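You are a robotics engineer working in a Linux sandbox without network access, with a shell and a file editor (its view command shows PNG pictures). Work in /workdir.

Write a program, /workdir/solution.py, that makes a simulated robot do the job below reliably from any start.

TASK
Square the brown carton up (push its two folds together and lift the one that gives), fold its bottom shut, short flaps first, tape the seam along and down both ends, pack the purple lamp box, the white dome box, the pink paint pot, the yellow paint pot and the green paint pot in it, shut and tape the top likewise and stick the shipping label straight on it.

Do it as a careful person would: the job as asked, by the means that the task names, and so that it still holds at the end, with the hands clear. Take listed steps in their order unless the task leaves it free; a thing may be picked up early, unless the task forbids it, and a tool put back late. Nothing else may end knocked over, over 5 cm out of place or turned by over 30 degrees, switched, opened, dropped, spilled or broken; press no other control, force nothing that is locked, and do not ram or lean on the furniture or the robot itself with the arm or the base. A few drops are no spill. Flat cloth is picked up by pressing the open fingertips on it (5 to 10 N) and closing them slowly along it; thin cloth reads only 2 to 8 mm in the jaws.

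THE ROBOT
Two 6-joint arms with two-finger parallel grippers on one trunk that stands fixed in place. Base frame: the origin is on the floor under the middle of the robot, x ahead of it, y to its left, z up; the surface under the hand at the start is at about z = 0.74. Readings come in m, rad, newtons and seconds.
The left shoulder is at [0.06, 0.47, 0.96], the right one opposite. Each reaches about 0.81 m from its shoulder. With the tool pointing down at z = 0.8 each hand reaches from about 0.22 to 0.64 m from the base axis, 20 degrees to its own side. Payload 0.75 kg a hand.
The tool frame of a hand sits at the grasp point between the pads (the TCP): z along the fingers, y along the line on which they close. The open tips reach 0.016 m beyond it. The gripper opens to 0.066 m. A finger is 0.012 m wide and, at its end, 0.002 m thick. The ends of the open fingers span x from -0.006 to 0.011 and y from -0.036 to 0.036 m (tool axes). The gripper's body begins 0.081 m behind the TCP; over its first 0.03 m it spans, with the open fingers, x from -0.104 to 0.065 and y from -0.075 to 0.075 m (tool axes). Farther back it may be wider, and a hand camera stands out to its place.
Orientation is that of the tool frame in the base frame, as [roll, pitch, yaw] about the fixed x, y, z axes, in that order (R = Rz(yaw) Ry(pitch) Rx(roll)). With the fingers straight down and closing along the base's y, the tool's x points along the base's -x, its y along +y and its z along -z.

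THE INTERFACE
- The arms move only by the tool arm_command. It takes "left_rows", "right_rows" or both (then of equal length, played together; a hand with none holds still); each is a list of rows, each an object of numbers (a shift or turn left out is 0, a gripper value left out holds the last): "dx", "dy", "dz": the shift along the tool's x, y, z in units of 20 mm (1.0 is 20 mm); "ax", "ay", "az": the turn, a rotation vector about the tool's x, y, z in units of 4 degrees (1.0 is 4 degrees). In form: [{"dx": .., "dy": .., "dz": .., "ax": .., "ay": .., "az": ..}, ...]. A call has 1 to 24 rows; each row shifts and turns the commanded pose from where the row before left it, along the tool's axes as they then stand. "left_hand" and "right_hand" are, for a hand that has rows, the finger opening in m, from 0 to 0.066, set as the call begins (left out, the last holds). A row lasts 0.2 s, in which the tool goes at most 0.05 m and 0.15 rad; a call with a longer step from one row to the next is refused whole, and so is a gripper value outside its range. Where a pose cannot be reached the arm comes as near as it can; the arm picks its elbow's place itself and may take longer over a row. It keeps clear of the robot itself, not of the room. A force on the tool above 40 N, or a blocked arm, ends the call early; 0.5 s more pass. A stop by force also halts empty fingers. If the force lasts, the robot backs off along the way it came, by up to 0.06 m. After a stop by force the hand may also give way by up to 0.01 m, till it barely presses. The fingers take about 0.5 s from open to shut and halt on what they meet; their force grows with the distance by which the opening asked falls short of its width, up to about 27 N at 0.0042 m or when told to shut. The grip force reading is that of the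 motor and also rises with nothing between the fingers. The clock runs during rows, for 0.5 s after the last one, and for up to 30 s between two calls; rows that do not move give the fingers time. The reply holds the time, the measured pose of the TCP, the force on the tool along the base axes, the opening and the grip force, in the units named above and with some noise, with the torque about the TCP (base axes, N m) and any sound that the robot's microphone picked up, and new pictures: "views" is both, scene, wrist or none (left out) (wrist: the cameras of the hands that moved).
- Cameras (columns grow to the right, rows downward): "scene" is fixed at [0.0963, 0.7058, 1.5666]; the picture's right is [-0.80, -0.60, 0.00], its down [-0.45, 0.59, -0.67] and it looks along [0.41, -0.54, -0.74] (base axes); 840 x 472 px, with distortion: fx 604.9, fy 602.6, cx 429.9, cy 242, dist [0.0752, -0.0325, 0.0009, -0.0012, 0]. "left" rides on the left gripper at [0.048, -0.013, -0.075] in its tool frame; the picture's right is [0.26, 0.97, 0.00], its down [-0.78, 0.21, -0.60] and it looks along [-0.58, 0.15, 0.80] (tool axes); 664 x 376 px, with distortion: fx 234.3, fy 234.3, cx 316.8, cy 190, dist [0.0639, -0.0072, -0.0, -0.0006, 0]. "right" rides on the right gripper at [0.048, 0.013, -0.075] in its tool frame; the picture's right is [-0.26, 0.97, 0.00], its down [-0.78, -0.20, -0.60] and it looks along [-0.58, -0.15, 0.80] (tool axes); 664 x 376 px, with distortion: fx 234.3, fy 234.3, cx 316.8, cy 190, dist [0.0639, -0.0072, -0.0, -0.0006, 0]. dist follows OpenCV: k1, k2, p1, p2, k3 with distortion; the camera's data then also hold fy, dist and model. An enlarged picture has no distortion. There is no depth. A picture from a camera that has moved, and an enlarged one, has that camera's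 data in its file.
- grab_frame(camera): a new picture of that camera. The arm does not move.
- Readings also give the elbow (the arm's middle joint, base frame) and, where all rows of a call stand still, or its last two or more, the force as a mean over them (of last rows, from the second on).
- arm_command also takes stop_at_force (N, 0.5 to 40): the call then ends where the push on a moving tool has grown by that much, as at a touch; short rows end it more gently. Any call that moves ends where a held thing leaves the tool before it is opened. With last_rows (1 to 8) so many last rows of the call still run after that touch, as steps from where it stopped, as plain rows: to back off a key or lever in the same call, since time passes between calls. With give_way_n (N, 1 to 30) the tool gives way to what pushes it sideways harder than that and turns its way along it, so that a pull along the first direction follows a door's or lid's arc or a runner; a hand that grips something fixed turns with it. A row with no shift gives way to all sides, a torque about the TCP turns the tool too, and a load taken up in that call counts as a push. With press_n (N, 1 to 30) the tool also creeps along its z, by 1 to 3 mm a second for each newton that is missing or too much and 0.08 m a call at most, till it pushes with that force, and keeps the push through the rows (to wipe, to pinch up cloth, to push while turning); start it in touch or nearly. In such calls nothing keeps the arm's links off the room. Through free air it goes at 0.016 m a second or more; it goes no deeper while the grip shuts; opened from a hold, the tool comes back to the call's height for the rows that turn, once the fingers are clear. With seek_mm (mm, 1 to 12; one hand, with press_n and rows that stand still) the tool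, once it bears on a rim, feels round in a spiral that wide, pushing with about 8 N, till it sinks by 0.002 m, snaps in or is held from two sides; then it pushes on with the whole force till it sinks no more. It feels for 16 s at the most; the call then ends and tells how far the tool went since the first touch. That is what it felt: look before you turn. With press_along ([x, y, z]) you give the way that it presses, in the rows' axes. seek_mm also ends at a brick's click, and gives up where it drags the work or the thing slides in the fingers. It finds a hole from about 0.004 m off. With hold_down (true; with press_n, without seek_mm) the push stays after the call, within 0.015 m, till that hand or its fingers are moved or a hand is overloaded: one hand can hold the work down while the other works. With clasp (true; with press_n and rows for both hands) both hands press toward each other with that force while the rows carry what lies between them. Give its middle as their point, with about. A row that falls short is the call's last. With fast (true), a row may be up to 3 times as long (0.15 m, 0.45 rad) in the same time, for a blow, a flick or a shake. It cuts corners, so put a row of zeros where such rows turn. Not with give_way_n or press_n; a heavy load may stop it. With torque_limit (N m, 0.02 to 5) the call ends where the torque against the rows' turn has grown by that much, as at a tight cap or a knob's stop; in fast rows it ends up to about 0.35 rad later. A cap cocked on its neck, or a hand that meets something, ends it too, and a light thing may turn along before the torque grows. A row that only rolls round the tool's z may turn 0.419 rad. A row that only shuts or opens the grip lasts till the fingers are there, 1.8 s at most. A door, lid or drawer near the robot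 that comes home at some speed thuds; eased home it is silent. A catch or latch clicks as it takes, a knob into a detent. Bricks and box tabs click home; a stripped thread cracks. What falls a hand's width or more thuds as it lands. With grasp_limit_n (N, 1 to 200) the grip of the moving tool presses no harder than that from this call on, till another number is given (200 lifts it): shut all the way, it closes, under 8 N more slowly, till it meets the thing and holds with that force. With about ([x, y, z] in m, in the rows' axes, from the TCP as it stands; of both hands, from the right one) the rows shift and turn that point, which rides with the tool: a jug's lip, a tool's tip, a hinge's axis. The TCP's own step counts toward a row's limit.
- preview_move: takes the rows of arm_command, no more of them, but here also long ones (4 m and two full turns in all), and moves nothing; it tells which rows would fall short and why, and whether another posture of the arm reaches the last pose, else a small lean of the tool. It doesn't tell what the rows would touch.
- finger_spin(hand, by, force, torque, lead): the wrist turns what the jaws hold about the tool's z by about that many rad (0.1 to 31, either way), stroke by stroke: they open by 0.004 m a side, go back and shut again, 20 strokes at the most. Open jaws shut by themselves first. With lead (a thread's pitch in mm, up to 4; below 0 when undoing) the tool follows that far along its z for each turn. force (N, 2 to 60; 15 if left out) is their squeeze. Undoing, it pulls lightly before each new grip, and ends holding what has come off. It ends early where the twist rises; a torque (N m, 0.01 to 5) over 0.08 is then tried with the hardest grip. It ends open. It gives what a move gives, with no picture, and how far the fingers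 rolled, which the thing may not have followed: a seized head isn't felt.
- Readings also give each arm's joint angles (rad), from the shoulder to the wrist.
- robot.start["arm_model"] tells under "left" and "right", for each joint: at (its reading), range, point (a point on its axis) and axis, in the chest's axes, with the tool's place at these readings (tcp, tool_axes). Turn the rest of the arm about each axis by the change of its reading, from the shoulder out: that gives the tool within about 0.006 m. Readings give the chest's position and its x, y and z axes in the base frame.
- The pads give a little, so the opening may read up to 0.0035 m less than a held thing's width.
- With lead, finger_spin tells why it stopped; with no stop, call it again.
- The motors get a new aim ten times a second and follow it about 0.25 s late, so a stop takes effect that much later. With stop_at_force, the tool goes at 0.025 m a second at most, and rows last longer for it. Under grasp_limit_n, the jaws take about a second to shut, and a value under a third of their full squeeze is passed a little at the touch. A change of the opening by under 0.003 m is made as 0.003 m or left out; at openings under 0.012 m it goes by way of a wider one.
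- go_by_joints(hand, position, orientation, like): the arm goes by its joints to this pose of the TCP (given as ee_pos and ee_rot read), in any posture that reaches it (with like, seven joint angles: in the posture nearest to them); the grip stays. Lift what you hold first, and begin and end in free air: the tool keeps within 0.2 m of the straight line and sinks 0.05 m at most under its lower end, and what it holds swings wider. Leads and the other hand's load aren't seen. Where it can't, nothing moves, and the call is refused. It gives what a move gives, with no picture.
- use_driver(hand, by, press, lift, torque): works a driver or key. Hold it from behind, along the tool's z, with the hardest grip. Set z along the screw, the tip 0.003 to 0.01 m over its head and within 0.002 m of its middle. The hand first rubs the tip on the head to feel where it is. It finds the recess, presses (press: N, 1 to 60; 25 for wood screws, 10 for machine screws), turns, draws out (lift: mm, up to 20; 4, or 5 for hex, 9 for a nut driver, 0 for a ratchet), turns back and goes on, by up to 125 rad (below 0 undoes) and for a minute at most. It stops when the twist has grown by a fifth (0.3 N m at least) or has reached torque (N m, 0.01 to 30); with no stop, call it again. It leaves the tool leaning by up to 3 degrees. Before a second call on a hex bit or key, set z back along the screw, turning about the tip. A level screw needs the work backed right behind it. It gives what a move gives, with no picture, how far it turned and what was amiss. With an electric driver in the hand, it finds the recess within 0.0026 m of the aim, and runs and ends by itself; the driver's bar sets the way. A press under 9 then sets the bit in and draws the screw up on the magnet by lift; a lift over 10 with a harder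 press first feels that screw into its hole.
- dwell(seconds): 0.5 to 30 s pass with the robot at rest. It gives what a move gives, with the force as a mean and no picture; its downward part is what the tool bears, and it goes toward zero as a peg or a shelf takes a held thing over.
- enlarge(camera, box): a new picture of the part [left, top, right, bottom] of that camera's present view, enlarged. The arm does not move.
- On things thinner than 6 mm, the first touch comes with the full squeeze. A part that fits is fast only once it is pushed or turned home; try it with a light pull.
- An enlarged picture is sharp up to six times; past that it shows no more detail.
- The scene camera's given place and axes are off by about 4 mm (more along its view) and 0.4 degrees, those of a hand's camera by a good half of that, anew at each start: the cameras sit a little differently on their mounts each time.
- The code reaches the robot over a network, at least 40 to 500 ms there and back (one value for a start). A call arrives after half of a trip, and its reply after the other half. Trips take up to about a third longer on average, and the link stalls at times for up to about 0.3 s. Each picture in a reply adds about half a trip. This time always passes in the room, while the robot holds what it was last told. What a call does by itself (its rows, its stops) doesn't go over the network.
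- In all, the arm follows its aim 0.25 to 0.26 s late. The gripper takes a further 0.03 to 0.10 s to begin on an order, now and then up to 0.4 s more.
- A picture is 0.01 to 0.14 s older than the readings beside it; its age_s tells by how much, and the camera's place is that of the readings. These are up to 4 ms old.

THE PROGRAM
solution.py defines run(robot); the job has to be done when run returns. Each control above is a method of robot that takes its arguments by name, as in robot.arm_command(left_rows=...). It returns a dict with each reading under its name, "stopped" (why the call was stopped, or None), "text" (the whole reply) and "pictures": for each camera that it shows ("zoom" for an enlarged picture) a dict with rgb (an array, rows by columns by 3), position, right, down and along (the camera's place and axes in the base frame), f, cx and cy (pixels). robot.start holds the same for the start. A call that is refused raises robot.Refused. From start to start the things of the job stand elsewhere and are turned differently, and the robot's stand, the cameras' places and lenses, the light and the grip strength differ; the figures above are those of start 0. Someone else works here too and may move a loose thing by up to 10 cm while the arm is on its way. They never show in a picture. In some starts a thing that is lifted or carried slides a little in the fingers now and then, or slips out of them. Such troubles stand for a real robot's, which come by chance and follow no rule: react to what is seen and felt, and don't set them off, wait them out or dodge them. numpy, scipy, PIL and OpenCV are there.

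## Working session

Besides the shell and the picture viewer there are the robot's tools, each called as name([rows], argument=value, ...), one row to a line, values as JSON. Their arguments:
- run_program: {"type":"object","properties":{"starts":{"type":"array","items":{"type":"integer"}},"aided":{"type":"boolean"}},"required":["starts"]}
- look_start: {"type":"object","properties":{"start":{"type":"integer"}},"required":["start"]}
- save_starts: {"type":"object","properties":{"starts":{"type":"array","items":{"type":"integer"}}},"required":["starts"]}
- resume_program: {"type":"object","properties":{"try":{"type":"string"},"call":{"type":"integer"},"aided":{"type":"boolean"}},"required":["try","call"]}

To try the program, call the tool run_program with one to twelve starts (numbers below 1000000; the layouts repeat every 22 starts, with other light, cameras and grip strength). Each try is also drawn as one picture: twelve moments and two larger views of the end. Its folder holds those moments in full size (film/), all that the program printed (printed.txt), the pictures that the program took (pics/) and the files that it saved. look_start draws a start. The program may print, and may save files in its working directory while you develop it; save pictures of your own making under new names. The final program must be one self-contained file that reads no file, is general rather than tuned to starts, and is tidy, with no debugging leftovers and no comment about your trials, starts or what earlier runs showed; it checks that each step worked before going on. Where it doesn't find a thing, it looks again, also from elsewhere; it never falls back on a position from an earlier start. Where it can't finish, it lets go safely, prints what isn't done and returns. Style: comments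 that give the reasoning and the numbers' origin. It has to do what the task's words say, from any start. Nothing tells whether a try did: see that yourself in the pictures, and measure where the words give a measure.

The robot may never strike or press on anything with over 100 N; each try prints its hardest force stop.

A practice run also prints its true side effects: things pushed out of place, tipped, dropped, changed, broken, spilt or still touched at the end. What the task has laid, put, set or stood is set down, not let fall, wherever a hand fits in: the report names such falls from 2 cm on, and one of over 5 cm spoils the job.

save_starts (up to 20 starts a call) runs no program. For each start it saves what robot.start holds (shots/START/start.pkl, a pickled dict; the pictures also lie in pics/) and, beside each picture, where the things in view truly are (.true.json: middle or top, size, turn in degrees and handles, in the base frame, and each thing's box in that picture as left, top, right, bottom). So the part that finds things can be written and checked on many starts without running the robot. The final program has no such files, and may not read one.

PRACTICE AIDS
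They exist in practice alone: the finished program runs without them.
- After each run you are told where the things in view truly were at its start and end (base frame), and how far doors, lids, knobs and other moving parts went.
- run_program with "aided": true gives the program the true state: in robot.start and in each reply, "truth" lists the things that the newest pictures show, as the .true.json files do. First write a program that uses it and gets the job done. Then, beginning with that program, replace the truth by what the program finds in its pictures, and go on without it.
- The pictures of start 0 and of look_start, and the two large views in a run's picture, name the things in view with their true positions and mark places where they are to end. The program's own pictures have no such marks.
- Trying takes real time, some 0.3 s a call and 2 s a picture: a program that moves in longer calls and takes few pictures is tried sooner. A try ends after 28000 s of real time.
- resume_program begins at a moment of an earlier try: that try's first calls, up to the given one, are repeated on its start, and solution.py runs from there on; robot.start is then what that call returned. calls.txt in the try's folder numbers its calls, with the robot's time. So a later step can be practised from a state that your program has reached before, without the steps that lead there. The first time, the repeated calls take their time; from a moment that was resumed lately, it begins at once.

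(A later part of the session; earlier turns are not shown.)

```bash
cd /workdir && cat src/c_carton.py src/e_plan.py
```

```text
# ------------------------------------------------------- the carton's shape
# Measured on enlarged pictures of the flat carton. Its frame sits in the middle of the inner face
# of the "front" wall, the long one that lies on the table at first: x runs along that wall to the
# left, y across the tube to the "back" wall, z from the bottom flaps to the top flaps.

LONG, WIDE, BOARD = 0.24, 0.17, 0.004
HALF_LONG_WALL, HALF_SHORT_WALL, FLAP, SLOT = 0.051, 0.047, 0.085, 0.003
DECK, STANDING = HALF_LONG_WALL + BOARD / 2, HALF_LONG_WALL + FLAP     # from the middle to a shut end, an open end
FLAT = 2.0                        # degrees that the flat carton stands open
WALLS = ("front", "left", "back", "right")
LONG_WALLS, SHORT_WALLS = WALLS[::2], WALLS[1::2]
LYING = np.c_[Y, Z, X]            # the frame's axes as the carton lies at first, turned straight


class Slab:
    """A box: its frame and half sizes."""

    def __init__(self, pose, half, name=""):
        self.pose, self.half, self.name = pose, np.array(half, float), name

    def corners(self):
        return self.pose(np.array([[i, j, k] for i in (-1, 1) for j in (-1, 1) for k in (-1, 1)]) * self.half)

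    def crossed(self, eye, points, grow=0.0):
        """Whether the sight lines from the eye to the points pass through the box."""
        o = (eye - self.pose.p) @ self.pose.R
        d = (points - eye) @ self.pose.R
        d = np.where(np.abs(d) < 1e-9, 1e-9, d)
        a, b = (-self.half - grow - o) / d, (self.half + grow - o) / d
        enter, leave = np.minimum(a, b).max(1), np.maximum(a, b).min(1)
        return (enter < leave) & (enter < 1) & (leave > 0)

    def distance(self, points):
        return np.linalg.norm(np.maximum(np.abs((points - self.pose.p) @ self.pose.R) - self.half, 0), axis=1)


class Carton:
    """The carton's place, how far it stands open, and how far each flap is folded in (degrees)."""

    def __init__(self, pose, opened=FLAT, flaps=None):
        self.pose, self.opened = pose, opened
        self.flaps = {(wall, end): 0.0 for wall in WALLS for end in (-1, 1)}
        self.flaps.update(flaps or {})

    def wall(self, name):
        """A wall's frame (x along it, y inward, z up the tube), half length and half height."""
        a = np.radians(self.opened)
        side = vec(-np.cos(a), np.sin(a), 0)
        start, along, length = {
            "front": (-X * LONG / 2, X, LONG), "left": (X * LONG / 2, side, WIDE),
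            "back": (X * LONG / 2 + side * WIDE, -X, LONG), "right": (-X * LONG / 2 + side * WIDE, -side, WIDE)}[name]
        inward = np.cross(Z, along)
        frame = Pose(start + along * length / 2 - inward * BOARD / 2, np.c_[along, inward, Z])
        return self.pose * frame, length / 2, HALF_LONG_WALL if length == LONG else HALF_SHORT_WALL

    def flap(self, name, end):
        """A flap's frame on its crease (z out along the flap, y inward) and half its length."""
        frame, half, height = self.wall(name)
        tilt = turn(X, -self.flaps[name, end])
        return frame * Pose(Z * end * height, tilt if end > 0 else turn(Y, 180) @ tilt), half - SLOT

    def folded(self, flaps):
        return Carton(self.pose, self.opened, {**self.flaps, **flaps})

    @property
    def middle(self):
        """The carton's axes at the middle of the tube."""
        return self.pose * Pose(turn(Z, -self.opened) @ -X * WIDE / 2)

    @property
    def stands(self):
        return abs(self.pose.R[2, 2]) > 0.7

    @property
    def shut(self):
        """Whether the bottom is taped, which also holds the tube square. Only taped flaps are at just 90 degrees."""
        return self.flaps["front", -1] == 90

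    @property
    def end_up(self):
        return 1 if self.pose.R[2, 2] > 0 else -1

    @property
    def deck(self):
        """The middle of the upper end's outside once it is shut: x along the seam, z up."""
        return self.middle * Pose(R=turn(X, 90 - 90 * self.end_up)) * Pose(Z * DECK)

    def slabs(self):
        found = []
        for name in WALLS:
            frame, half, height = self.wall(name)
            found.append(Slab(frame, (half, BOARD / 2, height), (name, 0)))
            for end in (-1, 1):
                frame, half = self.flap(name, end)
                found.append(Slab(frame * Pose(Z * FLAP / 2), (half, BOARD / 2, FLAP / 2), (name, end)))
        return found


def flat_carton(x, y, yaw):
    """The flat carton with the middle of its outline at x, y."""
    R = rot_z(yaw) @ LYING
    return Carton(Pose(vec(x, y, TABLE + BOARD) + R[:, 0] * WIDE / 2, R))


def upright_carton(x, y, yaw, end_up, flaps=None):
    """The squared carton on its open top flaps (end_up -1), or on its shut bottom (end_up 1)."""
    middle = Pose((x, y, TABLE + (DECK if end_up > 0 else STANDING)), rot_z(yaw) @ turn(X, 90 - 90 * end_up))
    shut = {(wall, -1): 90.0 for wall in WALLS} if end_up > 0 else {}
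    return Carton(middle * Pose(-Y * WIDE / 2), 90.0, {**shut, **(flaps or {})})


# ------------------------------------------------------------------ colours

def brownness(rgb):
    """Near 1 on card in any light, near 0 or below on the grey table and the black robot."""
    c = np.asarray(rgb, np.float32)
    r, g, b = c[..., 0], c[..., 1], c[..., 2]
    # Card reads about (170, 130, 85): half its red is missing in blue, and green lies midway.
    tint = (r - b) / (r + 20)
    return tint / 0.42


def card_mask(rgb):
    c = np.asarray(rgb, np.float32)
    r, g, b = c[..., 0], c[..., 1], c[..., 2]
    share = (g - b) / np.maximum(r - b, 1)
    return (brownness(rgb) > 0.5) & (share > 0.3) & (share < 0.8) & (r > 45)


# --------------------------------------------------------------- clearance
# The robot keeps clear of nothing in the room, so every motion is first tried on a model in which
# the arms and the things are sets of boxes.

def block(x, y, z, pose=Pose(), name=""):
    """A box from its ranges, in mm, along the axes of a frame."""
    ranges = np.array([x, y, z]) / 1000
    return Slab(pose * Pose(ranges.mean(1)), (ranges[:, 1] - ranges[:, 0]) / 2, name)


# Measured on pictures of the arms. The links are numbered as links() returns them.
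BODY = [(0, block((-35, 35), (-50, 50), (0, 300))), (0, block((-25, 90), (-50, 50), (265, 335))),
        (1, block((-28, 28), (-50, 50), (-30, 60))), (1, block((-22, 22), (-24, 24), (60, 200))),
        (2, block((-30, 30), (-42, 42), (-110, 25))),
        (3, block((-42, 42), (-42, 42), (-232, -145))), (3, block((-38, 27), (-38, 38), (-145, -100))),
        (3, block((-19, 21), (-77, 77), (-105, -72))),           # the fingers' rail
        (3, block((-112, -60), (-27, 27), (-142, -93))), (3, block((-62, -35), (-18, 18), (-150, -110))),
        (3, block((20, 63), (-26, 26), (-95, -68)))]             # the two cameras and their stalk
# A finger in slices from its tip back: the range along the tool's x, the thickness, the range along z.
FINGER = [((-2, 11), 3, (11, 16)), ((-4, 12), 6, (3, 11)), ((-8, 15), 10, (-7, 3)), ((-12, 18), 14, (-18, -7)),
          ((-16, 21), 19, (-30, -18)), ((-21, 25), 25, (-45, -30)), ((-27, 29), 33, (-72, -45))]
ROOM = [block((190, 1200), (-900, 900), (600, 740), name="table"),
        block((-300, 195), (-700, 700), (600, 832), name="platform")]


class Shape:
    """Boxes through the moments of a motion: centres and axes by moment and box, and half sizes."""

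    def __init__(self, p, R, half):
        self.p, self.R, self.half = p, R, half

    @staticmethod
    def of(*moments):
        return Shape(np.array([[s.pose.p for s in slabs] for slabs in moments]),
                     np.array([[s.pose.R for s in slabs] for slabs in moments]),
                     np.array([s.half for s in moments[0]]))

    @staticmethod
    def arm(hand, q, opening, load=(), tips=0):
        """An arm with what it carries, less the first `tips` slices of its fingers."""
        parts = BODY + [(3, slab) for slab in load]
        for x, thick, z in FINGER[tips:]:
            parts += [(3, block(x, sorted((k * opening * 500, k * (opening * 500 + thick))), z)) for k in (-1, 1)]
        origins, axes = links(hand, np.atleast_2d(q))
        link, local = [i for i, _ in parts], Shape.of([slab for _, slab in parts])
        axes = axes[:, link]
        return Shape(origins[:, link] + (axes @ local.p[0, :, :, None])[..., 0], axes @ local.R, local.half)

    def only(self, boxes):
        return Shape(self.p[:, boxes], self.R[:, boxes], self.half[boxes])

    def during(self, moments):
        return Shape(self.p[moments], self.R[moments], self.half) if len(self.p) > 1 else self

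    def gaps(self, other, most=0.05):
        """For each moment the least gap to another shape: below zero where they overlap."""
        count, batch = max(len(self.p), len(other.p)), 1 + 100000 // (len(self.half) * len(other.half))
        if count > batch:             # in batches, to spare memory
            return np.concatenate([self.during(slice(i, i + batch)).gaps(other.during(slice(i, i + batch)), most)
                                   for i in range(0, count, batch)])
        pa, Ra, pb, Rb = (np.broadcast_to(v, (count,) + v.shape[1:]) for v in (self.p, self.R, other.p, other.R))
        # Only pairs whose one box comes near the ball round the other are worked out in full.
        local = pa[:, None] @ Rb - (pb[:, :, None] @ Rb)
        outside = np.maximum(np.abs(local) - other.half[:, None], 0)
        k, j, i = np.nonzero((outside * outside).sum(-1) < (most + np.linalg.norm(self.half, axis=1)) ** 2)
        a, b = self.half[i], other.half[j]
        M = np.swapaxes(Ra[k, i], 1, 2) @ Rb[k, j]
        t = ((pb[k, j] - pa[k, i])[:, None] @ Ra[k, i])[:, 0]
        A, u, v = np.abs(M), [1, 2, 0], [2, 0, 1]
        # Two boxes are apart by the widest gap along a face's normal or across two edges.
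        faces = np.maximum(np.abs(t) - a - (A @ b[..., None])[..., 0],
                           np.abs(t[:, None] @ M)[:, 0] - b - (a[:, None] @ A)[:, 0])
        edges = (np.abs(t[:, v, None] * M[:, u] - t[:, u, None] * M[:, v])
                 - a[:, u, None] * A[:, v] - a[:, v, None] * A[:, u]
                 - b[:, None, u] * A[:, :, v] - b[:, None, v] * A[:, :, u] - 1e-5) / np.sqrt(np.maximum(1 - M * M, 1e-9))
        least = np.full(count, most)
        np.minimum.at(least, k, np.maximum(faces.max(1), edges.max((1, 2))))
        return least


def self_gaps(shape):
    """Gaps between a hand (past its wrist) and its own upper arm."""
    return shape.only(slice(7, None)).gaps(shape.only(slice(0, 3)))


def between(a, b, step=0.04):
    """Joint angles from a to b, close enough that no part of the arm moves more than about 2 cm."""
    count = int(np.abs((b - a) * [1, 1, 0.8, 0.45, 0.45, 0.3]).max() / step) + 2
    return np.linspace(a, b, count)


def strain(arm, q):
    """A cost for postures near the joints' stops, near full stretch or with the wrist straight."""
    read = q - arm.offset
    room = np.min([(read - JOINT_MIN).min(-1), (JOINT_MAX - read).min(-1),
                   0.5 * (read[..., 2] - 0.25), np.abs(read[..., 4]) + 0.05], axis=0)
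    return np.where(room > 0.1, 3 * np.maximum(1 - room / 0.45, 0) ** 2, np.inf)


def crowding(gap, least=0.004, ample=0.022):
    """A cost for coming close to things."""
    return np.where(gap > least, 8 * np.maximum(1 - (gap - least) / (ample - least), 0) ** 2, np.inf)


def all_tracks(arm, poses, cost, price=0.0, near=None):
    """For each run of poses (by candidate and step) its joint track and its cost.

    cost(q, step) prices postures; a run costs its own price and that of its dearest step."""
    q = inverse(arm.hand, poses.p, poses.R)
    count, q = q.shape[1], q.reshape(-1, *q.shape[2:])
    total = strain(arm, q).max(1) + np.resize(price, len(q))
    total[np.abs(np.diff(q, axis=1)).max((1, 2), initial=0) > 0.9] = np.inf
    if near is not None:
        total += 0.1 * np.nan_to_num(np.linalg.norm(q[:, 0] - near, axis=1))
    crowded = np.zeros(len(q))
    for step in range(q.shape[1]):
        alive = np.nonzero(np.isfinite(total + crowded))[0]
        if len(alive):
            crowded[alive] = np.maximum(crowded[alive], cost(q[alive, step], step))
    # Each run was tried with the wrist bent either way.
    better = np.argmin((total + crowded).reshape(2, count), 0) * count + np.arange(count)
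    return q[better], (total + crowded)[better]


def best_track(arm, poses, cost, price=0.0, near=None):
    """The index, joint track and cost of the cheapest of these runs."""
    tracks, costs = all_tracks(arm, poses, cost, price, near)
    best = np.argmin(costs)
    if not np.isfinite(costs[best]):
        raise Trouble(f"the {arm.hand} hand finds no room")
    return best, tracks[best], costs[best]


def best_chain(arm, stages, keep=2500):
    """The cheapest smooth track that takes one of the poses of each stage, and its dearest step.

    A stage is an array of poses, their prices and a function that prices postures."""
    layers = []
    for poses, price, cost in stages:
        q = inverse(arm.hand, poses.p, poses.R).reshape(-1, 6)
        own = strain(arm, q) + np.resize(price, len(q))
        alive = np.isfinite(own)
        q, own = q[alive], own[alive] + (cost(q[alive]) if alive.any() else 0)
        kept = np.argsort(own)[:min(keep, np.isfinite(own).sum())]
        if len(kept) == 0:
            raise Trouble(f"the {arm.hand} hand finds no room")
        q, own, total, source = q[kept], own[kept], own[kept], None
        if layers:
            leap = cdist(q, layers[-1][0], "sqeuclidean")
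            ways = layers[-1][2] + np.where((leap < 0.8) & (np.outer(q[:, 4], layers[-1][0][:, 4]) > 0), 6 * leap, np.inf)
            total, source = own + ways.min(1), ways.argmin(1)
        layers.append((q, own, total, source))
    best, track, dearest = np.argmin(layers[-1][2]), [], 0
    if not np.isfinite(layers[-1][2][best]):
        raise Trouble(f"the {arm.hand} hand finds no smooth way")
    for q, own, _, source in layers[::-1]:
        track.insert(0, q[best])
        dearest, best = max(dearest, own[best]), None if source is None else source[best]
    return np.array(track), dearest


RANDOM = np.random.default_rng(0)


def route(arm, goal, gaps, plain=True):
    """Joint angles to go by on a clear way to the goal; gaps(q) tells the clearance of postures."""
    start = arm.q
    ends, bends = gaps(np.array([start, goal])), np.sign([arm.bend(start), arm.bend(goal)])

    def completed(stops):
        """Where the wrist has to pass straight, it does so in a leg of its own."""
        way = []
        for a, b in zip([start] + stops, stops + [goal]):
            if arm.bend(a) * arm.bend(b) < 0:
                straight = a + (b - a) * arm.bend(a) / (a[4] - b[4])
                way += [straight + np.eye(6)[4] * 0.25 * np.sign(arm.bend(end)) for end in (a, b)]
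            way.append(b)
        return way

    def shortfall(way):
        """How far the way comes within 25 mm of things; near its ends it may be as close as they are."""
        q = np.concatenate([between(a, b) for a, b in zip([start] + way, way)])
        far, clear = [np.abs(q - end).max(1) for end in (start, goal)], gaps(q)
        wanted, least = (np.minimum(most, np.min([gap - 0.002 + slope * d for gap, d in zip(ends, far)], axis=0))
                         for most, slope in ((0.025, 0.06), (0.008, 0.01)))
        return np.max(wanted - clear) + 0.015 * np.any(clear < least - 0.001)

    def usable(q):
        return arm.slack(q) > 0.1 and (bends * arm.bend(q)).max() > 0.3

    def above(q):
        """No further stop, or one straight above this end of the way."""
        raised = [nearest_posture(arm.hand, forward(arm.hand, q).shifted(Z * up), q) for up in (0.05, 0.1, 0.16)]
        return [[]] + [[up] for up in raised if up is not None and usable(up) and np.abs(up - q).max() < 0.9]

    def detours(spread):
        for shares in [[0.5], [0.15, 0.85]] * 50:
            head, tail = stops[RANDOM.integers(len(stops))]
            a, b = (head or [start])[0], (tail or [goal])[0]
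            # Ways round things mostly lead over them, with the upper arm leaning back.
            shift = (RANDOM.normal(size=6) * [0.6, 0.5, 0.6, 0.8, 0.8, 0.5] - [0, 0.5, 0.3, 0, 0, 0]) * spread
            vias = [a + (b - a) * t + shift + RANDOM.normal(size=6) * 0.25 * spread for t in shares]
            if all(map(usable, vias)) and gaps(np.array(vias)).min() > 0.03:
                yield head + vias + tail

    best, stops = (np.inf, None), [(head, tail) for head in above(start) for tail in above(goal)]
    for spread in (0, 0.1, 0.25, 0.4, 0.6, 0.8, 1.0, 0.5, 0.7)[not plain:]:
        if best[0] <= 0 or (best[0] < 0.008 and spread > 0.5):
            break
        ways = map(completed, detours(spread) if spread else [head + tail for head, tail in stops])
        for way in sorted(ways, key=lambda way: np.linalg.norm(np.diff([start] + way, axis=0), axis=1).sum())[:25]:
            best = min(best, (shortfall(way), way), key=lambda tried: tried[0])
            if best[0] <= 0:
                break
    if best[0] > 0.015:
        raise Trouble(f"no clear way was found for the {arm.hand} arm")
    log("route", round(best[0], 3), len(best[1])) if best[0] > 0.004 else None
    return best[1]
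```

```bash
cd /workdir && cat src/g_cell.py src/h_carry.py
```

```text
# ------------------------------------------------------------ the work cell

ITEMS = ("lamp", "dome", "pink", "yellow", "green")

GUN = [block((-153, -22), (-29, -6), (-22, 18)), block((-17, 91), (-28, 46), (-29, 29)),
       block((0, 74), (-45, 63), (-29, 29)), block((-40, 95), (-47, 20), (-29, -25)),
       block((80, 122), (-56, 20), (-29, 27)), block((116, 152), (-66, -27), (-29, 27))]
ROLLER, ROLLER_RADIUS = vec(0.140, -0.054, 0), 0.012
PARTS = {name: [Slab(Pose(), np.array(size) / 2000)] for name, size in SIZES.items()}
PARTS["gun"] = GUN
PARTS["feeder"] = [block((-60, 60), (-33, 85), (-75, -1))]       # in the frame of its label
PARTS["notice"] = [block((0, 100), (-215, 215), (0, 300), Pose(R=turn(Y, 15)))]
PARTS.update({pot: [Slab(Pose(R=turn(Z, a)), (0.023, 0.0095, 0.02)) for a in (0, 45, 90, 135)] for pot in ("pink", "yellow", "green")})


def placed(pose, slabs):
    return [Slab(pose * slab.pose, slab.half, slab.name) for slab in slabs]


def leanings(most=60, step=10, spin=15):
    """Tool axes that lean up to `most` degrees any way from straight down, at any roll."""
    a, b, roll = grid(np.arange(-most, most + 1, step), np.arange(-most, most + 1, step), np.arange(0, 360, spin))
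    near = np.hypot(a, b) <= most
    return from_rotvec(np.radians(np.c_[a, b, 0 * a][near])) @ turn(Z, roll[near]) @ DOWN


def tip_at(point, R):
    return Pose(point - R @ TIP, R)


def touching(point, push, R, opening=0.0):
    """The tool's pose when the foremost corner of its fingertips just touches a face."""
    corner = 0.0055 * np.abs(R[..., 0] @ push) + (opening / 2 + 0.002) * np.abs(R[..., 1] @ push)
    return tip_at(point - corner[..., None] * push, R)


def lookouts(hand):
    """Postures from which a hand's camera sees its side of the table."""
    side = vec(1, -SENSE[hand], 1)
    return [postures(hand, viewing(hand, p * side, target * side, roll))[0]
            for p, target, roll in (((0.36, 0.36, 1.0), (0.5, 0.38, TABLE), 0), ((0.42, 0.3, 1.02), (0.47, 0.5, TABLE), -70))]


# The fingers hold only with their ends, and barely bear the gun's weight on its lever. So they take the handle
# as near the roll as its flat sides go; leaning them back further would straighten the wrist while taping.
GUN_PINCH = vec(-0.0295, -0.017, -0.007)
GUN_GRIP = tip_at(GUN_PINCH, turn(Y, -8) @ DOWN @ turn(Z, 180))


class Cell(Rig):
    """The robot with what it knows of the things round it."""

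    def __init__(self, robot):
        super().__init__(robot)
        self.blank()

    def blank(self):
        self.things = {}
        self.packed = []
        self.carton = None
        self.room = list(ROOM)
        self.gun_held = GUN_GRIP.inv()
        self.gun_home = None
        self.fallen = set()           # things that have slipped out of a hand
        self.taken = None             # the pose of the thing last picked up, and the postures above and on it

    def obstacles(self, hand, without=(), other_arm=True):
        slabs = self.room + [slab for name, pose in self.things.items() if name not in without
                             for slab in placed(pose, PARTS[name])]
        if self.carton and "carton" not in without:
            slabs = slabs + [slab for slab in self.carton.slabs() if slab.name not in without]
        if other_arm:
            other = self.left if hand == "right" else self.right
            slabs = slabs + self.sweep(other.hand, other.q, max(other.width, 0.02), other.load)
        return slabs

    @staticmethod
    def sweep(hand, q, opening, load=()):
        """The boxes that an arm fills at these postures."""
        shape = Shape.arm(hand, q, opening, load)
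        return [Slab(Pose(p, R), half) for ps, Rs in zip(shape.p, shape.R) for p, R, half in zip(ps, Rs, shape.half)]

    def gaps(self, hand, slabs, opening, load=None, tips=0):
        """A function that tells how near an arm comes to these boxes, or to itself, at postures."""
        fixed, load = Shape.of(slabs), self.arms[hand].load if load is None else load

        def least(q):
            shape = Shape.arm(hand, q, opening, load, tips)
            return np.minimum(shape.gaps(fixed, 0.04), self_gaps(shape))
        return least

    def go(self, hand, q, opening=None, speed=0.2, spin=38, without=()):
        """Take an arm to a posture by a clear way."""
        arm = self.arms[hand]
        arm.trim = np.zeros(6)
        gaps = self.gaps(hand, self.obstacles(hand, without), max(self.opening(hand), opening or 0))
        for tries_left in (2, 1, 0):
            try:
                return self.travel(hand, route(arm, q, gaps, plain=tries_left == 2), speed=speed, spin=spin, widths={hand: opening})
            except NoWay:
                log("REFUSED", hand, arm.q, q)
                if not tries_left:
                    raise

    def resting(self, hand):
        """A raised posture in which the arm hides least of the table from the scene camera."""
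        eye = self.scene.given.p
        table = np.stack(grid(np.arange(0.28, 0.66, 0.06), np.arange(-0.56, 0.57, 0.07), [TABLE]), -1)
        station = np.stack(grid(np.arange(0.24, 0.61, 0.06), np.arange(-0.18, 0.19, 0.06), [0.8, 1.0]), -1)

        def cost(q):
            slabs = self.sweep(hand, q, OPEN)
            hidden = np.any([slab.crossed(eye, np.r_[table, station], 0.01) for slab in slabs], axis=0)
            return hidden.sum() - 8 * q[0] - 5 * q[1] + 1000 * (min(slab.distance(eye[None])[0] for slab in slabs) < 0.12)
        return min((vec(waist, lean, 1.5 - lean, 0, 1.4, 0) for waist in np.arange(-1.4, 0.3, 0.2) for lean in (-0.3, -0.55, -0.8)), key=cost)

    def park(self, hand, opening=None):
        if np.abs(self.arms[hand].q - self.rests[hand]).max() > 0.2:
            self.go(hand, self.rests[hand], opening)

    def look_from(self, hand, q):
        return self.view(hand, self.move(**{hand: q}, speed=0.2, hold=1, views="wrist")["pictures"][hand])

    def table_views(self):
        return [self.look("scene", block((220, 750), sorted((k * -40, k * 680)), (740, 800)).corners()) for k in (1, -1)]

    def survey(self):
        """Calibrate the arms on the flat carton and find everything on the table."""
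        self.rests = {hand: self.resting(hand) for hand in HANDS}
        for hand in HANDS:
            self.jump(hand, self.arms[hand].q - [0, 0.02, 0, 0, 0, 0])
        for _ in range(3):
            self.move(self.rests["left"], self.rests["right"], speed=0.2)
            whole = self.look("scene")
            place = find_flat_carton(whole)
            if place is None:
                self.rests = {hand: q - [0.3, 0, 0, 0, 0, 0] for hand, q in self.rests.items()}
                continue
            middle = vec(*place[:2], TABLE + 0.01)
            views = [self.look("scene", Slab(Pose(middle), (0.2, 0.27, 0)).corners())]
            sides = [whole] + self.table_views()
            for hand in HANDS:
                views += [self.look_from(hand, q) for q in calibration_postures(self.arms[hand], middle)]
                sides += [self.look_from(hand, q) for q in lookouts(hand)]
                self.move(**{hand: self.rests[hand]}, speed=0.2)
            reads = {hand: arm.q - arm.offset for hand, arm in self.arms.items()}
            calibration = Calibration(self, views, place)
            shares = calibration.fit((45, 30, 18, 10, 5, 3))
            calibration.views = views = views + sides
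            calibration.use(calibration.x)
            found = {name: find_thing(name, views[::-1]) for name in OUTLINES}
            for name in ("pink", "yellow", "green", "dome", "label"):
                if found[name]:
                    fits = [(view, *fit_thing(view, likeness(view, name), name, found[name].p)) for view in views
                            if view.inside(view.project(found[name].p), 10).all()]
                    top = Z * OUTLINES[name][0, 2]
                    calibration.tie(found[name].p[2] + top[2], [(view, pose.p + top) for view, fit, pose in fits if fit > 0.78])
            log("ties", [len(seen) for _, seen in calibration.sightings], calibration.disagreement().std(), np.round(shares, 2))
            calibration.fit((3, 3))
            log("ties", calibration.disagreement().std(), np.round(calibration.x * calibration.SPREAD, 4))
            self.carton = calibration.use(calibration.x)
            for hand, arm in self.arms.items():
                arm.q = reads[hand] + arm.offset
            self.views = views
            # All views agree on the carton unless it was moved meanwhile.
            if shares.min() > 0.25:
                break
        else:
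            raise Trouble("the flat carton was not found")
        self.things = {"notice": notice for notice in [find_notice(sides)] if notice}
        for name in OUTLINES:
            self.things[name] = find_thing(name, sides) or find_thing(name, views) or self.search(name)
        self.things["feeder"] = self.things["label"]
        self.bound_table()
        self.paint_out(whole)

    def paint_out(self, view):
        """Keep a view of the room without the flat carton, to know what else in it is brown."""
        outline = self.carton.middle(block((-220, 220), (0, 10), (-150, 150)).corners())
        view.rgb = cv2.fillConvexPoly(view.rgb.copy(), cv2.convexHull(view.project(outline).astype(np.int32)), (99, 99, 99))
        self.backdrop = view

    def bound_table(self):
        """The table reaches at least as far toward the robot as the things that stand on it."""
        feet = [slab for name in (*ITEMS, "feeder") for slab in placed(self.things[name], PARTS[name])]
        self.edge = min([slab.corners()[:, 0].min() for slab in feet] + [slab.corners()[:, 0].min() + 0.015 for slab in self.carton.slabs()])

    def see_carton(self):
        """Measure the carton anew, with the angles of its long upper flaps once it stands."""
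        view = self.look("scene", Slab(Pose(self.carton.middle.p), (0.26, 0.32, 0.14)).corners())
        arms = [slab for hand in HANDS for slab in self.sweep(hand, self.joints(hand), self.opening(hand), self.arms[hand].load)]
        things = [slab for name, pose in self.things.items() if name != "notice" for slab in placed(pose, PARTS[name])]
        silhouette = Silhouette(view, self.carton.middle.p, self.backdrop, arms, things)
        fits = [fit_carton(self.carton, silhouette)]
        # A good fit leaves 1 to 4 % in dispute.
        if silhouette.disagreement(fits[0]) > 0.055:
            fits += [fit_carton(guess, silhouette) for guess in seek_carton(self.carton, silhouette)]
        carton = min(fits, key=lambda fit: silhouette.disagreement(fit) + 0.02 * (fit is not fits[0]))
        if FLAT != carton.opened < 4.5:
            carton = fit_carton(Carton(carton.pose), silhouette)
        self.saw(view, silhouette, carton)
        if silhouette.disagreement(carton) > 0.1:
            raise Trouble("the carton is not as it should be")
        self.carton = carton

    def confirm_carton(self):
        """Make sure, just before touching it, that the carton is still where the hands were sent."""
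        expected = self.carton
        self.see_carton()
        distance, angle = expected.middle.gap(self.carton.middle)
        if distance > 0.008 or angle > 3:
            raise Trouble("the carton was moved")
        self.carton = expected

    def search(self, name, last=None):
        """Look for a thing from everywhere."""
        for hand in HANDS:
            self.park(hand)
        found = find_thing(name, self.table_views(), last)
        for hand in HANDS[::-1] if last and last.p[1] < 0 else HANDS:
            for q in lookouts(hand):
                if not found:
                    self.go(hand, q)
                    found = find_thing(name, [self.look(hand)], last)
            self.park(hand)
        if not found:
            raise Trouble(f"the {name} was not found")
        return found

    def see_thing(self, name, hand, in_jaws=False):
        """Measure a thing anew with the camera of the hand that is taking it. Returns its shift."""
        last = self.things[name]
        seen = find_thing(name, [self.look(hand)], last)
        self.saw_thing(name, seen)
        if not seen and in_jaws:      # the fingers may hide it
            return Pose()
        self.things[name] = seen or self.search(name, last)
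        distance, angle = last.gap(self.things[name])
        if not seen or distance > 0.01 or angle > 8:
            raise Trouble(f"the {name} was moved")
        return seen * last.inv()

    def look_round(self):
        """With the hands out of the way, see where the carton and the loose things are by now."""
        for hand in HANDS:
            self.park(hand)
        self.see_carton()
        views = self.table_views()
        for name in OUTLINES:
            if name in self.things and name not in self.packed:
                last = self.things[name]
                seen = find_thing(name, views, last)
                self.saw_round(name, seen)
                if seen and last.gap(seen)[0] > 0.012:
                    self.things[name] = seen
        self.things["feeder"] = self.things.get("label", self.things["feeder"])

    def settle(self, hand):
        """Take out what the joints still lack of their aim."""
        arm = self.arms[hand]
        for _ in range(3):
            if self.at(hand).gap(arm.aim)[0] < 0.0015:
                break
            arm.trim = np.clip(arm.trim + 0.9 * (arm.q - self.joints(hand)), -0.03, 0.03)
            self.play({hand: [arm.q] * 2})

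    def bears(self, hand):
        """The torque from outside on each joint, told by how far it is held off its aim."""
        return (self.joints(hand) - self.arms[hand].q) / GIVE


# ------------------------------------------------------- moving the goods

WORK_SPACE = [block((200, 640), (-220, 250), (740, 800))]
# For each of the goods its place on the carton's floor and where it comes down (mm, along and across
# the seam), and its turns. The short flaps swing in to 54 mm from the middle while they are creased.
SLOTS = {"lamp": ((-36, -30), (-29, -20), (90,)), "dome": ((24, -57), (29, -47), (0,)), "pink": ((18, -6), (26, 6), (0,)),
         "yellow": ((26, 42), (29, 53), (0,)), "green": ((-27, 58), (-32, 54), (0,))}
WIDTHS = {"gun": 0.023, **{name: SIZES[name][1] / 1000 for name in ITEMS}}
GRIP_DEPTH = 0.013                # the fingertips go this far below a thing's top; higher up the fingers are thick


class Carrying(Cell):

    def plan_carry(self, name, goals, price, aside, leans):
        """The best hand, opening and grip to move a thing to one of these poses, and the tracks at both ends."""
        width, height = np.array(SIZES[name][1:]) / 1000
        spins = Pose(R=turn(Z, np.arange(0, 360, SYMMETRY[name])))
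        which, spin = grid(np.arange(len(goals.p)), np.arange(len(spins.p)))
        picks, places, found = self.things[name] * spins, goals[which] * spins[spin], []
        for hand in HANDS:
            arm, others = self.arms[hand], self.obstacles(hand, [name], other_arm=False)
            fingers, body = (self.gaps(hand, others, width + 0.006, tips=tips) for tips in (0, len(FINGER)))
            for lean, play in zip(*grid(leans, [0.02, 0.01])):
                grip, opening = tip_at(Z * (height / 2 - GRIP_DEPTH), turn(Y, lean) @ DOWN), min(width + play, OPEN)
                take, put, empty = picks * grip, places * grip, self.gaps(hand, others, opening, tips=1)
                try:
                    _, pick, one = best_track(arm, stack([take.shifted(Z * 0.06), take]), lambda q, k: crowding(empty(q), 0.001, 0.012))
                    _, place, two = best_track(arm, stack([put.shifted(aside + Z * up) for up in (self.headroom(), 0.04, 0)] + [put]),
                                               lambda q, k: crowding(fingers(q), -0.005, 0.004) / 3 + crowding(body(q), 0.002, 0.016),
                                               np.resize(price, len(goals.p))[which], near=pick[1])
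                    found.append((one + two + (lean / 30) ** 2 - 200 * play, hand, opening, grip, pick, place))
                    log("  carry", name, hand, lean, round(one, 2), round(two, 2))
                except Trouble:
                    pass
        if not found:
            raise Trouble(f"neither hand can move the {name}")
        return min(found, key=lambda f: f[0])[1:]

    def headroom(self):
        return 0.14 if self.carton.stands else 0.06

    def has(self, hand, name):
        """Whether the jaws stand at this thing's width. The pads give by up to 3.5 mm."""
        return -0.006 < self.opening(hand) - WIDTHS[name] < 0.004

    def holds(self, hand, name):
        if not self.has(hand, name):
            raise Trouble(f"the {name} is not in the {hand} hand as it should be")

    def pick_up(self, hand, name, opening, grip, track):
        arm = self.arms[hand]
        self.go(hand, track[0], opening)
        take = self.see_thing(name, hand) * forward(hand, track[1])
        self.move(**{hand: take}, speed=0.08)
        self.settle(hand)
        self.grip(hand, 0.0)
        self.held(hand, name, "gripped")
        self.holds(hand, name)
        self.see_thing(name, hand, in_jaws=True)
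        self.taken = self.things.pop(name), arm.solve(take.shifted(Z * 0.06)), arm.q
        arm.carried, arm.load, arm.weight = name, placed(grip.inv(), PARTS[name]), (0.6, TIP)
        self.move(**{hand: take.shifted(Z * 0.06)}, speed=0.1)
        self.held(hand, name, "lifted")
        self.holds(hand, name)

    def set_down(self, hand, place, above, on, aside=np.zeros(3)):
        """Bring what the hand carries to its place; it comes down `aside` of that, and slides into it."""
        arm, goal = self.arms[hand], forward(hand, on)
        name = arm.carried
        self.go(hand, above)
        self.held(hand, name, "over")
        self.holds(hand, name)
        self.move(**{hand: goal.shifted(aside + Z * 0.045)}, speed=0.1)
        self.settle(hand)
        self.move(**{hand: [goal.shifted(aside + Z * 0.007), goal.shifted(Z * 0.004), goal]}, speed=0.04)
        self.held(hand, name, "placed")
        self.holds(hand, name)
        self.things[name] = place
        arm.unload()
        self.grip(hand, WIDTHS[name] + 0.007)
        self.move(**{hand: [goal.shifted(Z * 0.05), forward(hand, above)]}, speed=0.1)

    def carry(self, name, goals, price=0.0, aside=np.zeros(3), leans=range(-40, 41, 10)):
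        """Move a thing to the best of these poses. Tells which hand did it."""
        hand, opening, grip, pick, place = self.plan_carry(name, goals, price, aside, leans)
        self.park(OTHER[hand])
        self.pick_up(hand, name, opening, grip, pick)
        self.set_down(hand, forward(hand, place[-1]) * grip.inv(), place[0], place[-1], aside)
        return hand

    def clear(self, space):
        """Set aside those of the goods that stand in this space."""
        space = Shape.of([slab for slab in space if slab.corners()[:, 2].min() < TABLE + 0.06])

        def room(name, poses, others):
            parts = Shape.of(PARTS[name])
            return Shape(poses[:, None](parts.p), poses.R[:, None] @ parts.R, parts.half).gaps(others, 0.06)
        for name in sorted(set(ITEMS) - set(self.packed), key=lambda name: -abs(self.things[name].p[1])):
            here = self.things[name]
            if room(name, here[None], space)[0] > 0.012:
                continue
            x, y, yaw = grid(np.arange(self.edge + 0.03, 0.62, 0.015), np.arange(0.2, 0.56, 0.015) * np.sign(here.p[1]),
                             np.arange(0, SYMMETRY[name], 30))
            spots = Pose(np.c_[x, y, 0 * x + here.p[2]], turn(Z, yaw))
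            half = np.abs(spots.R[:, 0]) @ SIZES[name] / 2000
            price = (crowding(room(name, spots, space), 0.015, 0.03) + 4 * np.linalg.norm(spots.p - here.p, axis=1)
                     + crowding(room(name, spots, Shape.of(self.obstacles("left", (name, "carton"), other_arm=False)[1:])), 0.015, 0.055) / 3
                     + np.where(x - half > self.edge, 0, np.inf))
            best = np.argsort(price)[:6]
            log("clear", name, here.p, spots.p[best[0]], price[best[0]])
            self.carry(name, spots[best], price[best], leans=(-20, 0, 20))

    def pack(self, name):
        (x, y), way_down, yaws = SLOTS[name]
        deck, yaws = self.carton.deck, np.array(yaws)
        goals = deck * Pose((x / 1000, y / 1000, 2 * BOARD - 2 * DECK + SIZES[name][2] / 2000), turn(Z, yaws))
        hand = self.carry(name, goals, ((yaws - yaws.mean()) / 10) ** 2, deck.R @ vec(*np.subtract(way_down, (x, y)), 0) / 1000)
        seen = find_thing(name, [self.look(hand)], self.things[name])
        self.saw_thing(name, seen)
        self.things[name] = seen or self.things[name]
        self.packed.append(name)
```

```bash
cd /workdir && cat src/l_tape.py src/m_label.py src/p_job.py dev/full.py
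```

```text
# ------------------------------------------------------------------- taping

# Parts of the gun's outline that the right camera sees while holding it: the handle's end and sides and
# the hub's rim, each with the width over which it is sampled, and its weight.
HUB = circle(35, 9.3, 26, 35.5, np.arange(110, 251, 8))
GUN_MARKS = [(np.array([(-0.151, y, 0.016, -1, 0, 0, 0) for y in np.linspace(-0.024, -0.011, 6)]), 0.004, 1),
             (np.array([(x, y, 0.014, 0, k, 0, 0) for x in (-0.14, -0.12, -0.1) for y, k in ((-0.0285, -1), (-0.006, 1))]), 0.002, 0.5),
             (HUB, 0.0015, 1)]
START = (-0.158, -0.026, -157, 0, 0)


class Taping(Folding):

    def gun_on_deck(self, x, z, pitch):
        """The gun's pose with its roller's axis at x, z of the deck and its nose `pitch` degrees up."""
        R = turn(Y, pitch) @ np.c_[-X, Z, Y]
        return self.carton.deck * Pose(np.stack(np.broadcast_arrays(x, 0 * x, z), -1) - R @ ROLLER, R)

    def gun_track(self, stops, q):
        """Joint angles that lead the roller from stop to stop, and the push at each."""
        stops, track = np.array(stops, float), []
        fine = np.concatenate([stops[:1]] + [
            np.linspace(a, b, int(np.max(np.abs(b - a)[:3] / (0.012, 0.012, 5))) + 2)[1:] for a, b in zip(stops, stops[1:])])
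        for x, z, pitch in fine[:, :3]:
            q = self.right.solve(self.gun_on_deck(x, z, pitch) * self.gun_held.inv(), q)
            track.append(q)
        return np.array(track), fine[:, 3:] @ self.carton.deck.R.T[[0, 2]]

    def gun_sweep(self, stops, q):
        return self.sweep("right", self.gun_track(stops, q)[0][::-3], 0.022, placed(self.gun_held, GUN))

    def roll(self, stops, speed=0.03):
        """Lead the roller on through stops. Tells where it then is on the deck."""
        track, pushes = self.gun_track([self.stop] + stops, self.right.q)
        self.heard, self.stop = "", stops[-1]
        self.move(right=[self.right.pressing(q, push, self.gun_held(ROLLER)) for q, push in zip(track, pushes)][1:],
                  speed=speed, spin=15, hold=1)
        roll(self, np.round(self.stop, 3))
        return (self.carton.deck.inv() * self.at("right") * self.gun_held)(ROLLER)

    def see_gun(self):
        """Find how far the gun has drooped and slid in the jaws, by its red hub and the far end of its handle."""
        self.holds("right", "gun")
        view, (droop, slide, aside) = self.look("right"), grid(np.arange(-8, 30), np.arange(-7, 8) * 0.002, np.arange(-2, 3) * 0.0015)
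        image, poses = likeness(view, "gun"), GUN_GRIP.inv() * Pose(np.outer(slide, X)).turned(Y, droop, GUN_PINCH)
        seen = self.at("right") * poses * Pose(np.outer(aside, Y))
        fits = sum(weight * contrast(view, image, outline, seen, width) for outline, width, weight in GUN_MARKS)
        best = fits.argmax()
        log("see gun", round(fits[best], 2), droop[best], slide[best], aside[best])
        if fits[best] > 0.45:
            self.gun_held = poses[best]
        self.right.load = placed(self.gun_held, GUN)
        self.held("right", "gun", "seen")

    def take_gun(self):
        # The jaws turn the gun their way as they shut, which lets the wrist keep off its stop.
        arm, skew = self.right, np.arange(-15, 16, 3)
        grips = self.things["gun"] * Pose().turned(Z, skew, GUN_PINCH) * GUN_GRIP
        gaps = self.gaps("right", self.obstacles("right", ["gun"])[1:], 0.05)
        i, (above, on, _), cost = best_track(arm, stack([grips * Pose(-Z * 0.08), grips, grips.shifted(Z * 0.06)]),
                                             lambda q, k: crowding(gaps(q)), (skew / 12) ** 2, near=arm.q - [0, 0, 0, 0, 0, 2])
        log("gun", skew[i], cost, on)
        self.go("right", above, 0.05)
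        take = self.see_thing("gun", "right") * grips[i]
        # The fingers come down well behind the roll, and from there its hub shows just how far to go on.
        back = self.things["gun"].R @ (-0.008 * X)
        self.move(right=[take.shifted(back) * Pose(-Z * 0.05), take.shifted(back)], speed=0.08)
        self.settle("right")
        view, shifts = self.look("right"), np.stack(grid(np.arange(-16, 17) * 0.0005, np.arange(-8, 9) * 0.001, [0]), -1)
        fits = contrast(view, likeness(view, "gun"), HUB, self.things["gun"] * Pose(shifts), 0.001)
        log("hub", fits.max(), shifts[fits.argmax()])
        if fits.max() < 0.25:
            raise Trouble("the gun was moved")
        take = take.shifted(self.things["gun"].R @ shifts[fits.argmax()])
        self.move(right=take, speed=0.03)
        self.settle("right")
        self.grip("right", 0.0)
        self.holds("right", "gun")
        self.held("right", "gun", "gripped")
        self.taken, self.gun_held = (self.things.pop("gun"), above, on), GUN_GRIP.inv()
        if not self.gun_home or (self.gun_home.gap(self.taken[0])[0] > 0.04 and "gun" not in self.fallen):
            self.gun_home, self.gun_posture = take * self.gun_held, on
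        arm.carried, arm.load, arm.weight = "gun", placed(self.gun_held, GUN), (4.3, self.gun_held((0.015, -0.003, -0.002)))
        self.move(right=take.shifted(Z * 0.06), speed=0.05)

    def put_gun_back(self):
        arm = self.right
        self.go("right", arm.solve(self.gun_home.shifted(Z * 0.06) * self.gun_held.inv(), self.gun_posture))
        self.see_gun()
        grip = self.gun_home * self.gun_held.inv()
        self.move(right=grip.shifted(Z * 0.012), speed=0.08)
        self.holds("right", "gun")
        arm.unload()
        self.things["gun"] = self.gun_home
        self.move(right=grip, speed=0.03)
        self.held("right", "gun", "down")
        self.grip("right", 0.05)
        self.move(right=grip * Pose(-Z * 0.07), speed=0.08)

    def start_strip(self):
        """Press the roller on the far wall till the tape is heard to run off. Tells the wall's place and the push."""
        self.settle("right")
        self.stop = START
        self.save("pre")
        for k, force in enumerate((5, 7, 9, 11)):
            x = self.roll([(-0.136, -0.026 + 0.002 * k + dz, -157, force, 0) for dz in (0, 0.004)])[0]
            if "rip" in self.heard:
                return np.clip(x, -0.142, -0.13), force
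        self.roll([START])
        raise Trouble("the tape does not take")

    def cut_strip(self, x):
        """Tip the gun forward on the near wall till its blade is heard to part the tape."""
        for force in (3.5, 6):
            for pitch in (36, 44, 52, 58, 64):
                a = np.radians(pitch)
                self.roll([(x + max(0, 0.025 * np.sin(a) - 0.011 * np.cos(a) - 0.012), -0.044, -pitch, -force, 0)])
                if "snap" in self.heard:
                    self.roll([(x + 0.035, -0.035, -pitch, 0, 0)])
                    return
            self.roll([(x, -0.044, -27, -6, 0)])
        raise Trouble("the tape was not cut")

    def lay_strip(self):
        """Lay one strip from down the far end, along the seam, to down the near end, and cut it."""
        middle = (-0.03, 0.012, -90, 0, 0)
        first = [START, (-0.136, -0.007, -157, 0, 0), (-0.124, 0.02, -130, 0, 0), (-0.105, 0.012, -105, 0, 0), middle]
        second = [middle, (0.03, 0.012, -78, 0, 0), (0.11, 0.012, -60, 0, 0), (0.13, 0.005, -45, 0, 0),
                  (0.136, -0.01, -27, 0, 0), (0.136, -0.044, -27, 0, 0), (0.15, -0.044, -60, 0, 0)]
        self.gun_held = GUN_GRIP.inv()
        q = min(postures("right", self.gun_on_deck(np.array(START[0]), *START[1:3]) * GUN_GRIP), key=lambda q: abs(q[3]))
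        self.hold_down("left", [(x, 0, 0) for x in (0.05, 0.065, 0.08, 0.095)], OPEN, 18, self.gun_sweep(first, q), 0.075)
        self.note("hold")
        self.take_gun()
        self.go("right", self.gun_track([START], q)[0][0])
        self.see_gun()
        self.move(right=self.gun_track(first + second, self.right.q)[0][0], speed=0.05)
        x, force = self.start_strip()
        self.roll([(x, -0.007, -157, force, 0), (x, 0.008, -145, 5, 0)])
        self.roll([(x + 0.012, 0.021, -128, 0, 0), (x + 0.028, 0.019, -108, 0, 0)])
        z = np.clip(self.roll([(x + 0.034, 0.012, -98, 0, -7)])[2], 0.006, 0.018)
        self.roll([(-0.06, z, -90, 0, -7), (-0.03, z, -90, 0, -7)], 0.04)
        # The strip holds the flaps by now, so the left hand can step aside and only keep the carton from sliding.
        self.let_go("left")
        self.hold_down("left", [(x, y, 0) for x in (0.02, 0.05, 0.08) for y in (-0.052, -0.064)], 0.0, 16,
                       self.gun_sweep(second, self.right.q), 0.03, loose=False)
        self.note("hold2")
        self.save("hop")
        self.roll([(0.03, z, -78, 0, -7), (0.07, z, -72, 0, -7), (0.112, z, -64, 0, -7)], 0.04)
        self.roll([(0.125, z, -52, 0, 0), (0.143, 0.006, -38, 0, 0), (0.144, -0.010, -28, 0, 0)])
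        x = np.clip(self.roll([(0.136, -0.010, -27, -6, 0)])[0], 0.13, 0.142)
        self.roll([(x, -0.044, -27, -6, 0)])
        self.cut_strip(x)
        self.move(right=self.right.aim.shifted(Z * 0.07), speed=0.08)
        self.let_go("left")
        self.park("left")
        self.put_gun_back()

    def tape(self):
        flaps = [(wall, self.carton.end_up) for wall in LONG_WALLS]
        try:
            self.lay_strip()
        except Trouble:
            self.carton = self.carton.folded(dict.fromkeys(flaps, 53))
            raise
        self.carton = self.carton.folded(dict.fromkeys(flaps, 80))            # to be seen
        self.park("right")
        self.see_carton()
        if min(self.long_flaps()) < 72:
            raise Trouble("the tape does not hold the flaps")
        self.carton = self.carton.folded(dict.fromkeys(flaps, 90))


# ---------------------------------------------------------------- the label

class Labelling(Taping):

    def plan_label(self):
        """The left hand's grip on the label's free end, and its tracks to take the label and to lay it."""
        label, deck, found = self.things["label"], self.carton.deck, []
        on_feeder = self.gaps("left", self.obstacles("left", ["label"], other_arm=False), 0.03, tips=2)
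        on_carton = self.gaps("left", self.obstacles("left", ["label"], other_arm=False), 0.002, tips=3)
        for tilt, skew, roll in zip(*grid([25, 32, 40], [-30, -15, 0, 15, 30], [0, 180])):
            R = turn(Z, skew) @ turn(X, -tilt) @ axes_zy(Y, Z) @ turn(Z, roll)
            grip = tip_at(vec(0, -0.057 + 0.017, 0), R)
            take = (label * grip)[None]
            x, y = grid([0.0, 0.02], [-0.043, 0.043])
            lay = deck * Pose(np.c_[x, y, 0 * x + 0.009], turn(Z, 90)) * grip
            try:
                _, pick, one = best_track(self.left, stack([take.shifted(-0.04 * label.R[:, 1]), take, take.shifted(Z * 0.06)]),
                                          lambda q, k: crowding(on_feeder(q), 0.001, 0.01))
                i, put, two = best_track(self.left, stack([lay.shifted(Z * 0.1), lay]), lambda q, k: crowding(on_carton(q), 0.0, 0.004), near=pick[0])
                found.append((one + two + (skew / 20) ** 2 + (tilt - 25) / 10, grip, pick, put, lay[i]))
                log("  label", tilt, skew, roll, round(one, 2), round(two, 2), x[i], y[i])
            except Trouble:
                pass
        if not found:
            raise Trouble("the label cannot be reached")
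        return min(found, key=lambda f: f[0])[1:]

    def label(self):
        grip, pick, put, lay = self.plan_label()
        deck, goal = self.carton.deck, lay * grip.inv()
        self.go("left", pick[0], 0.03)
        shift = self.see_thing("label", "left")
        ready, take = (shift * forward("left", q) for q in pick[:2])
        for pose in (ready, take):
            self.move(left=pose, speed=0.05)
            self.settle("left")
        self.grip("left", 0.0)
        self.held("left", "label", "gripped")
        inward = self.things.pop("label").R[:, 1]
        self.move(left=take.shifted(0.02 * Z - 0.01 * inward), speed=0.03)
        self.move(left=take.shifted(0.09 * Z - 0.03 * inward), speed=0.05)
        self.held("left", "label", "lifted")
        self.left.load = [block((-38, 38), (-40, 57), (-60, 0), grip.inv())]
        self.go("left", put[0])
        self.left.load = []
        self.look("left")
        self.held("left", "label", "over")
        self.save("over")
        # It hangs down by about 45 degrees: its far end touches first, and the rest is swung down about that end.
        arc = [lay.shifted(deck.R @ vec(0.097 * (np.cos(a) - 1), 0, 0.097 * np.sin(a) - 0.009 * a)) for a in np.radians([55, 46, 35, 25, 15, 7, 0])]
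        self.move(left=arc[0], speed=0.06)
        self.settle("left")
        self.move(left=arc[1:], speed=0.04)
        self.held("left", "label", "laid")
        x, y, _ = deck.inv()(goal.p)
        self.press_on("right", deck, [(x - 0.035, y, 0)], 0.0, 8, self.sweep("left", self.left.q, 0.02), 0.03, self.carton)
        self.grip("left", 0.012)
        self.move(left=lay.shifted(deck.R @ vec(0.04, 0, 0.004)), speed=0.03)
        self.move(left=lay.shifted(deck.R @ vec(0.06, 0, 0.055)), speed=0.06)
        self.park("left")
        for along in (0, 0.038):
            self.let_go("right")
            self.press_on("right", deck, [(x + along, y, 0)], 0.0, 8, [], 0.025, self.carton)
        self.let_go("right")
        self.park("right")
        self.held("left", "label", "stuck")
        expected = deck * Pose((x, y, 0.001), turn(Z, 90))
        seen = find_thing("label", [self.look("scene", Slab(deck, (0.14, 0.11, 0.01)).corners())], expected)
        log("label", seen and (np.round(deck.inv()(seen.p) * 1000), seen.gap(expected)))


# ------------------------------------------------------------------ the job

class Job(Labelling):

    def withdraw(self):
        """Let go of everything safely and bring the hands clear."""
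        for hand in HANDS:
            arm = self.arms[hand]
            if arm.carried and not self.has(hand, arm.carried):
                # It has slipped out, and is to be looked for below the hand.
                self.fallen.add(arm.carried)
                self.things[arm.carried] = self.taken[0].shifted((arm.aim.p - forward(hand, self.taken[2]).p) * [1, 1, 0])
                arm.unload()
            if np.abs(arm.q - self.rests[hand]).max() > 0.2 and not arm.carried:
                arm.unload()
                self.grip(hand, min(self.opening(hand) + 0.012, OPEN))
                self.back_off(hand)
        for hand in HANDS:
            if self.arms[hand].carried:
                self.back_off(hand)
                self.park(OTHER[hand])
                if self.arms[hand].carried == "gun":
                    self.put_gun_back()
                else:
                    self.set_down(hand, *self.taken)

    def back_off(self, hand):
        """Draw a hand back along its fingers or upward, whichever has more room."""
        arm, here = self.arms[hand], self.at(hand)
        outward = np.array([unit(Z * up - here.R[:, 2] * (1 - up)) for up in ((1,) if arm.carried else (0, 0.3, 0.6, 1))])
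        gaps = self.gaps(hand, self.obstacles(hand), self.opening(hand))
        try:
            track = best_track(arm, stack([here.shifted(outward * way) for way in (0.02, 0.06)]),
                               lambda q, k: 4 - 100 * gaps(q), near=50 * arm.q)[1]
            self.move(**{hand: forward(hand, track[-1])}, speed=0.06)
        except Trouble:
            pass

    def attempt(self, step, *arguments):
        """Do a step from a fresh look at the table; if it goes wrong, let go and begin it again."""
        for tries_left in (2, 1, 0):
            try:
                self.look_round()
                self.save(f"{step.__name__}{''.join(map(str, arguments))}_{self.carton.end_up * self.carton.stands}_{2 - tries_left}")
                if step != self.square:
                    self.clear(WORK_SPACE)
                return step(*arguments)
            except Trouble as trouble:
                print(f"Trouble: {trouble}.")
                self.trouble(trouble)
                self.withdraw()
                if not tries_left:
                    raise

    def steps(self):
        shutting = [(self.fold_short_flaps,), (self.fold_long_flaps,), (self.tape,)]
        return [(self.square,), (self.stand_up, -1), *shutting, (self.lay_down,), (self.stand_up, 1), (self.splay,),
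                *[(self.pack, name) for name in ITEMS], *shutting, (self.label,)]
import sys; sys.path.insert(0,'/workdir/dev')
from dv import *
@guarded
def run(robot):
    g=DevRig(robot)
    g.survey(); g.set_bias(); log('bias',g.bias,g.edge); work(g)
```

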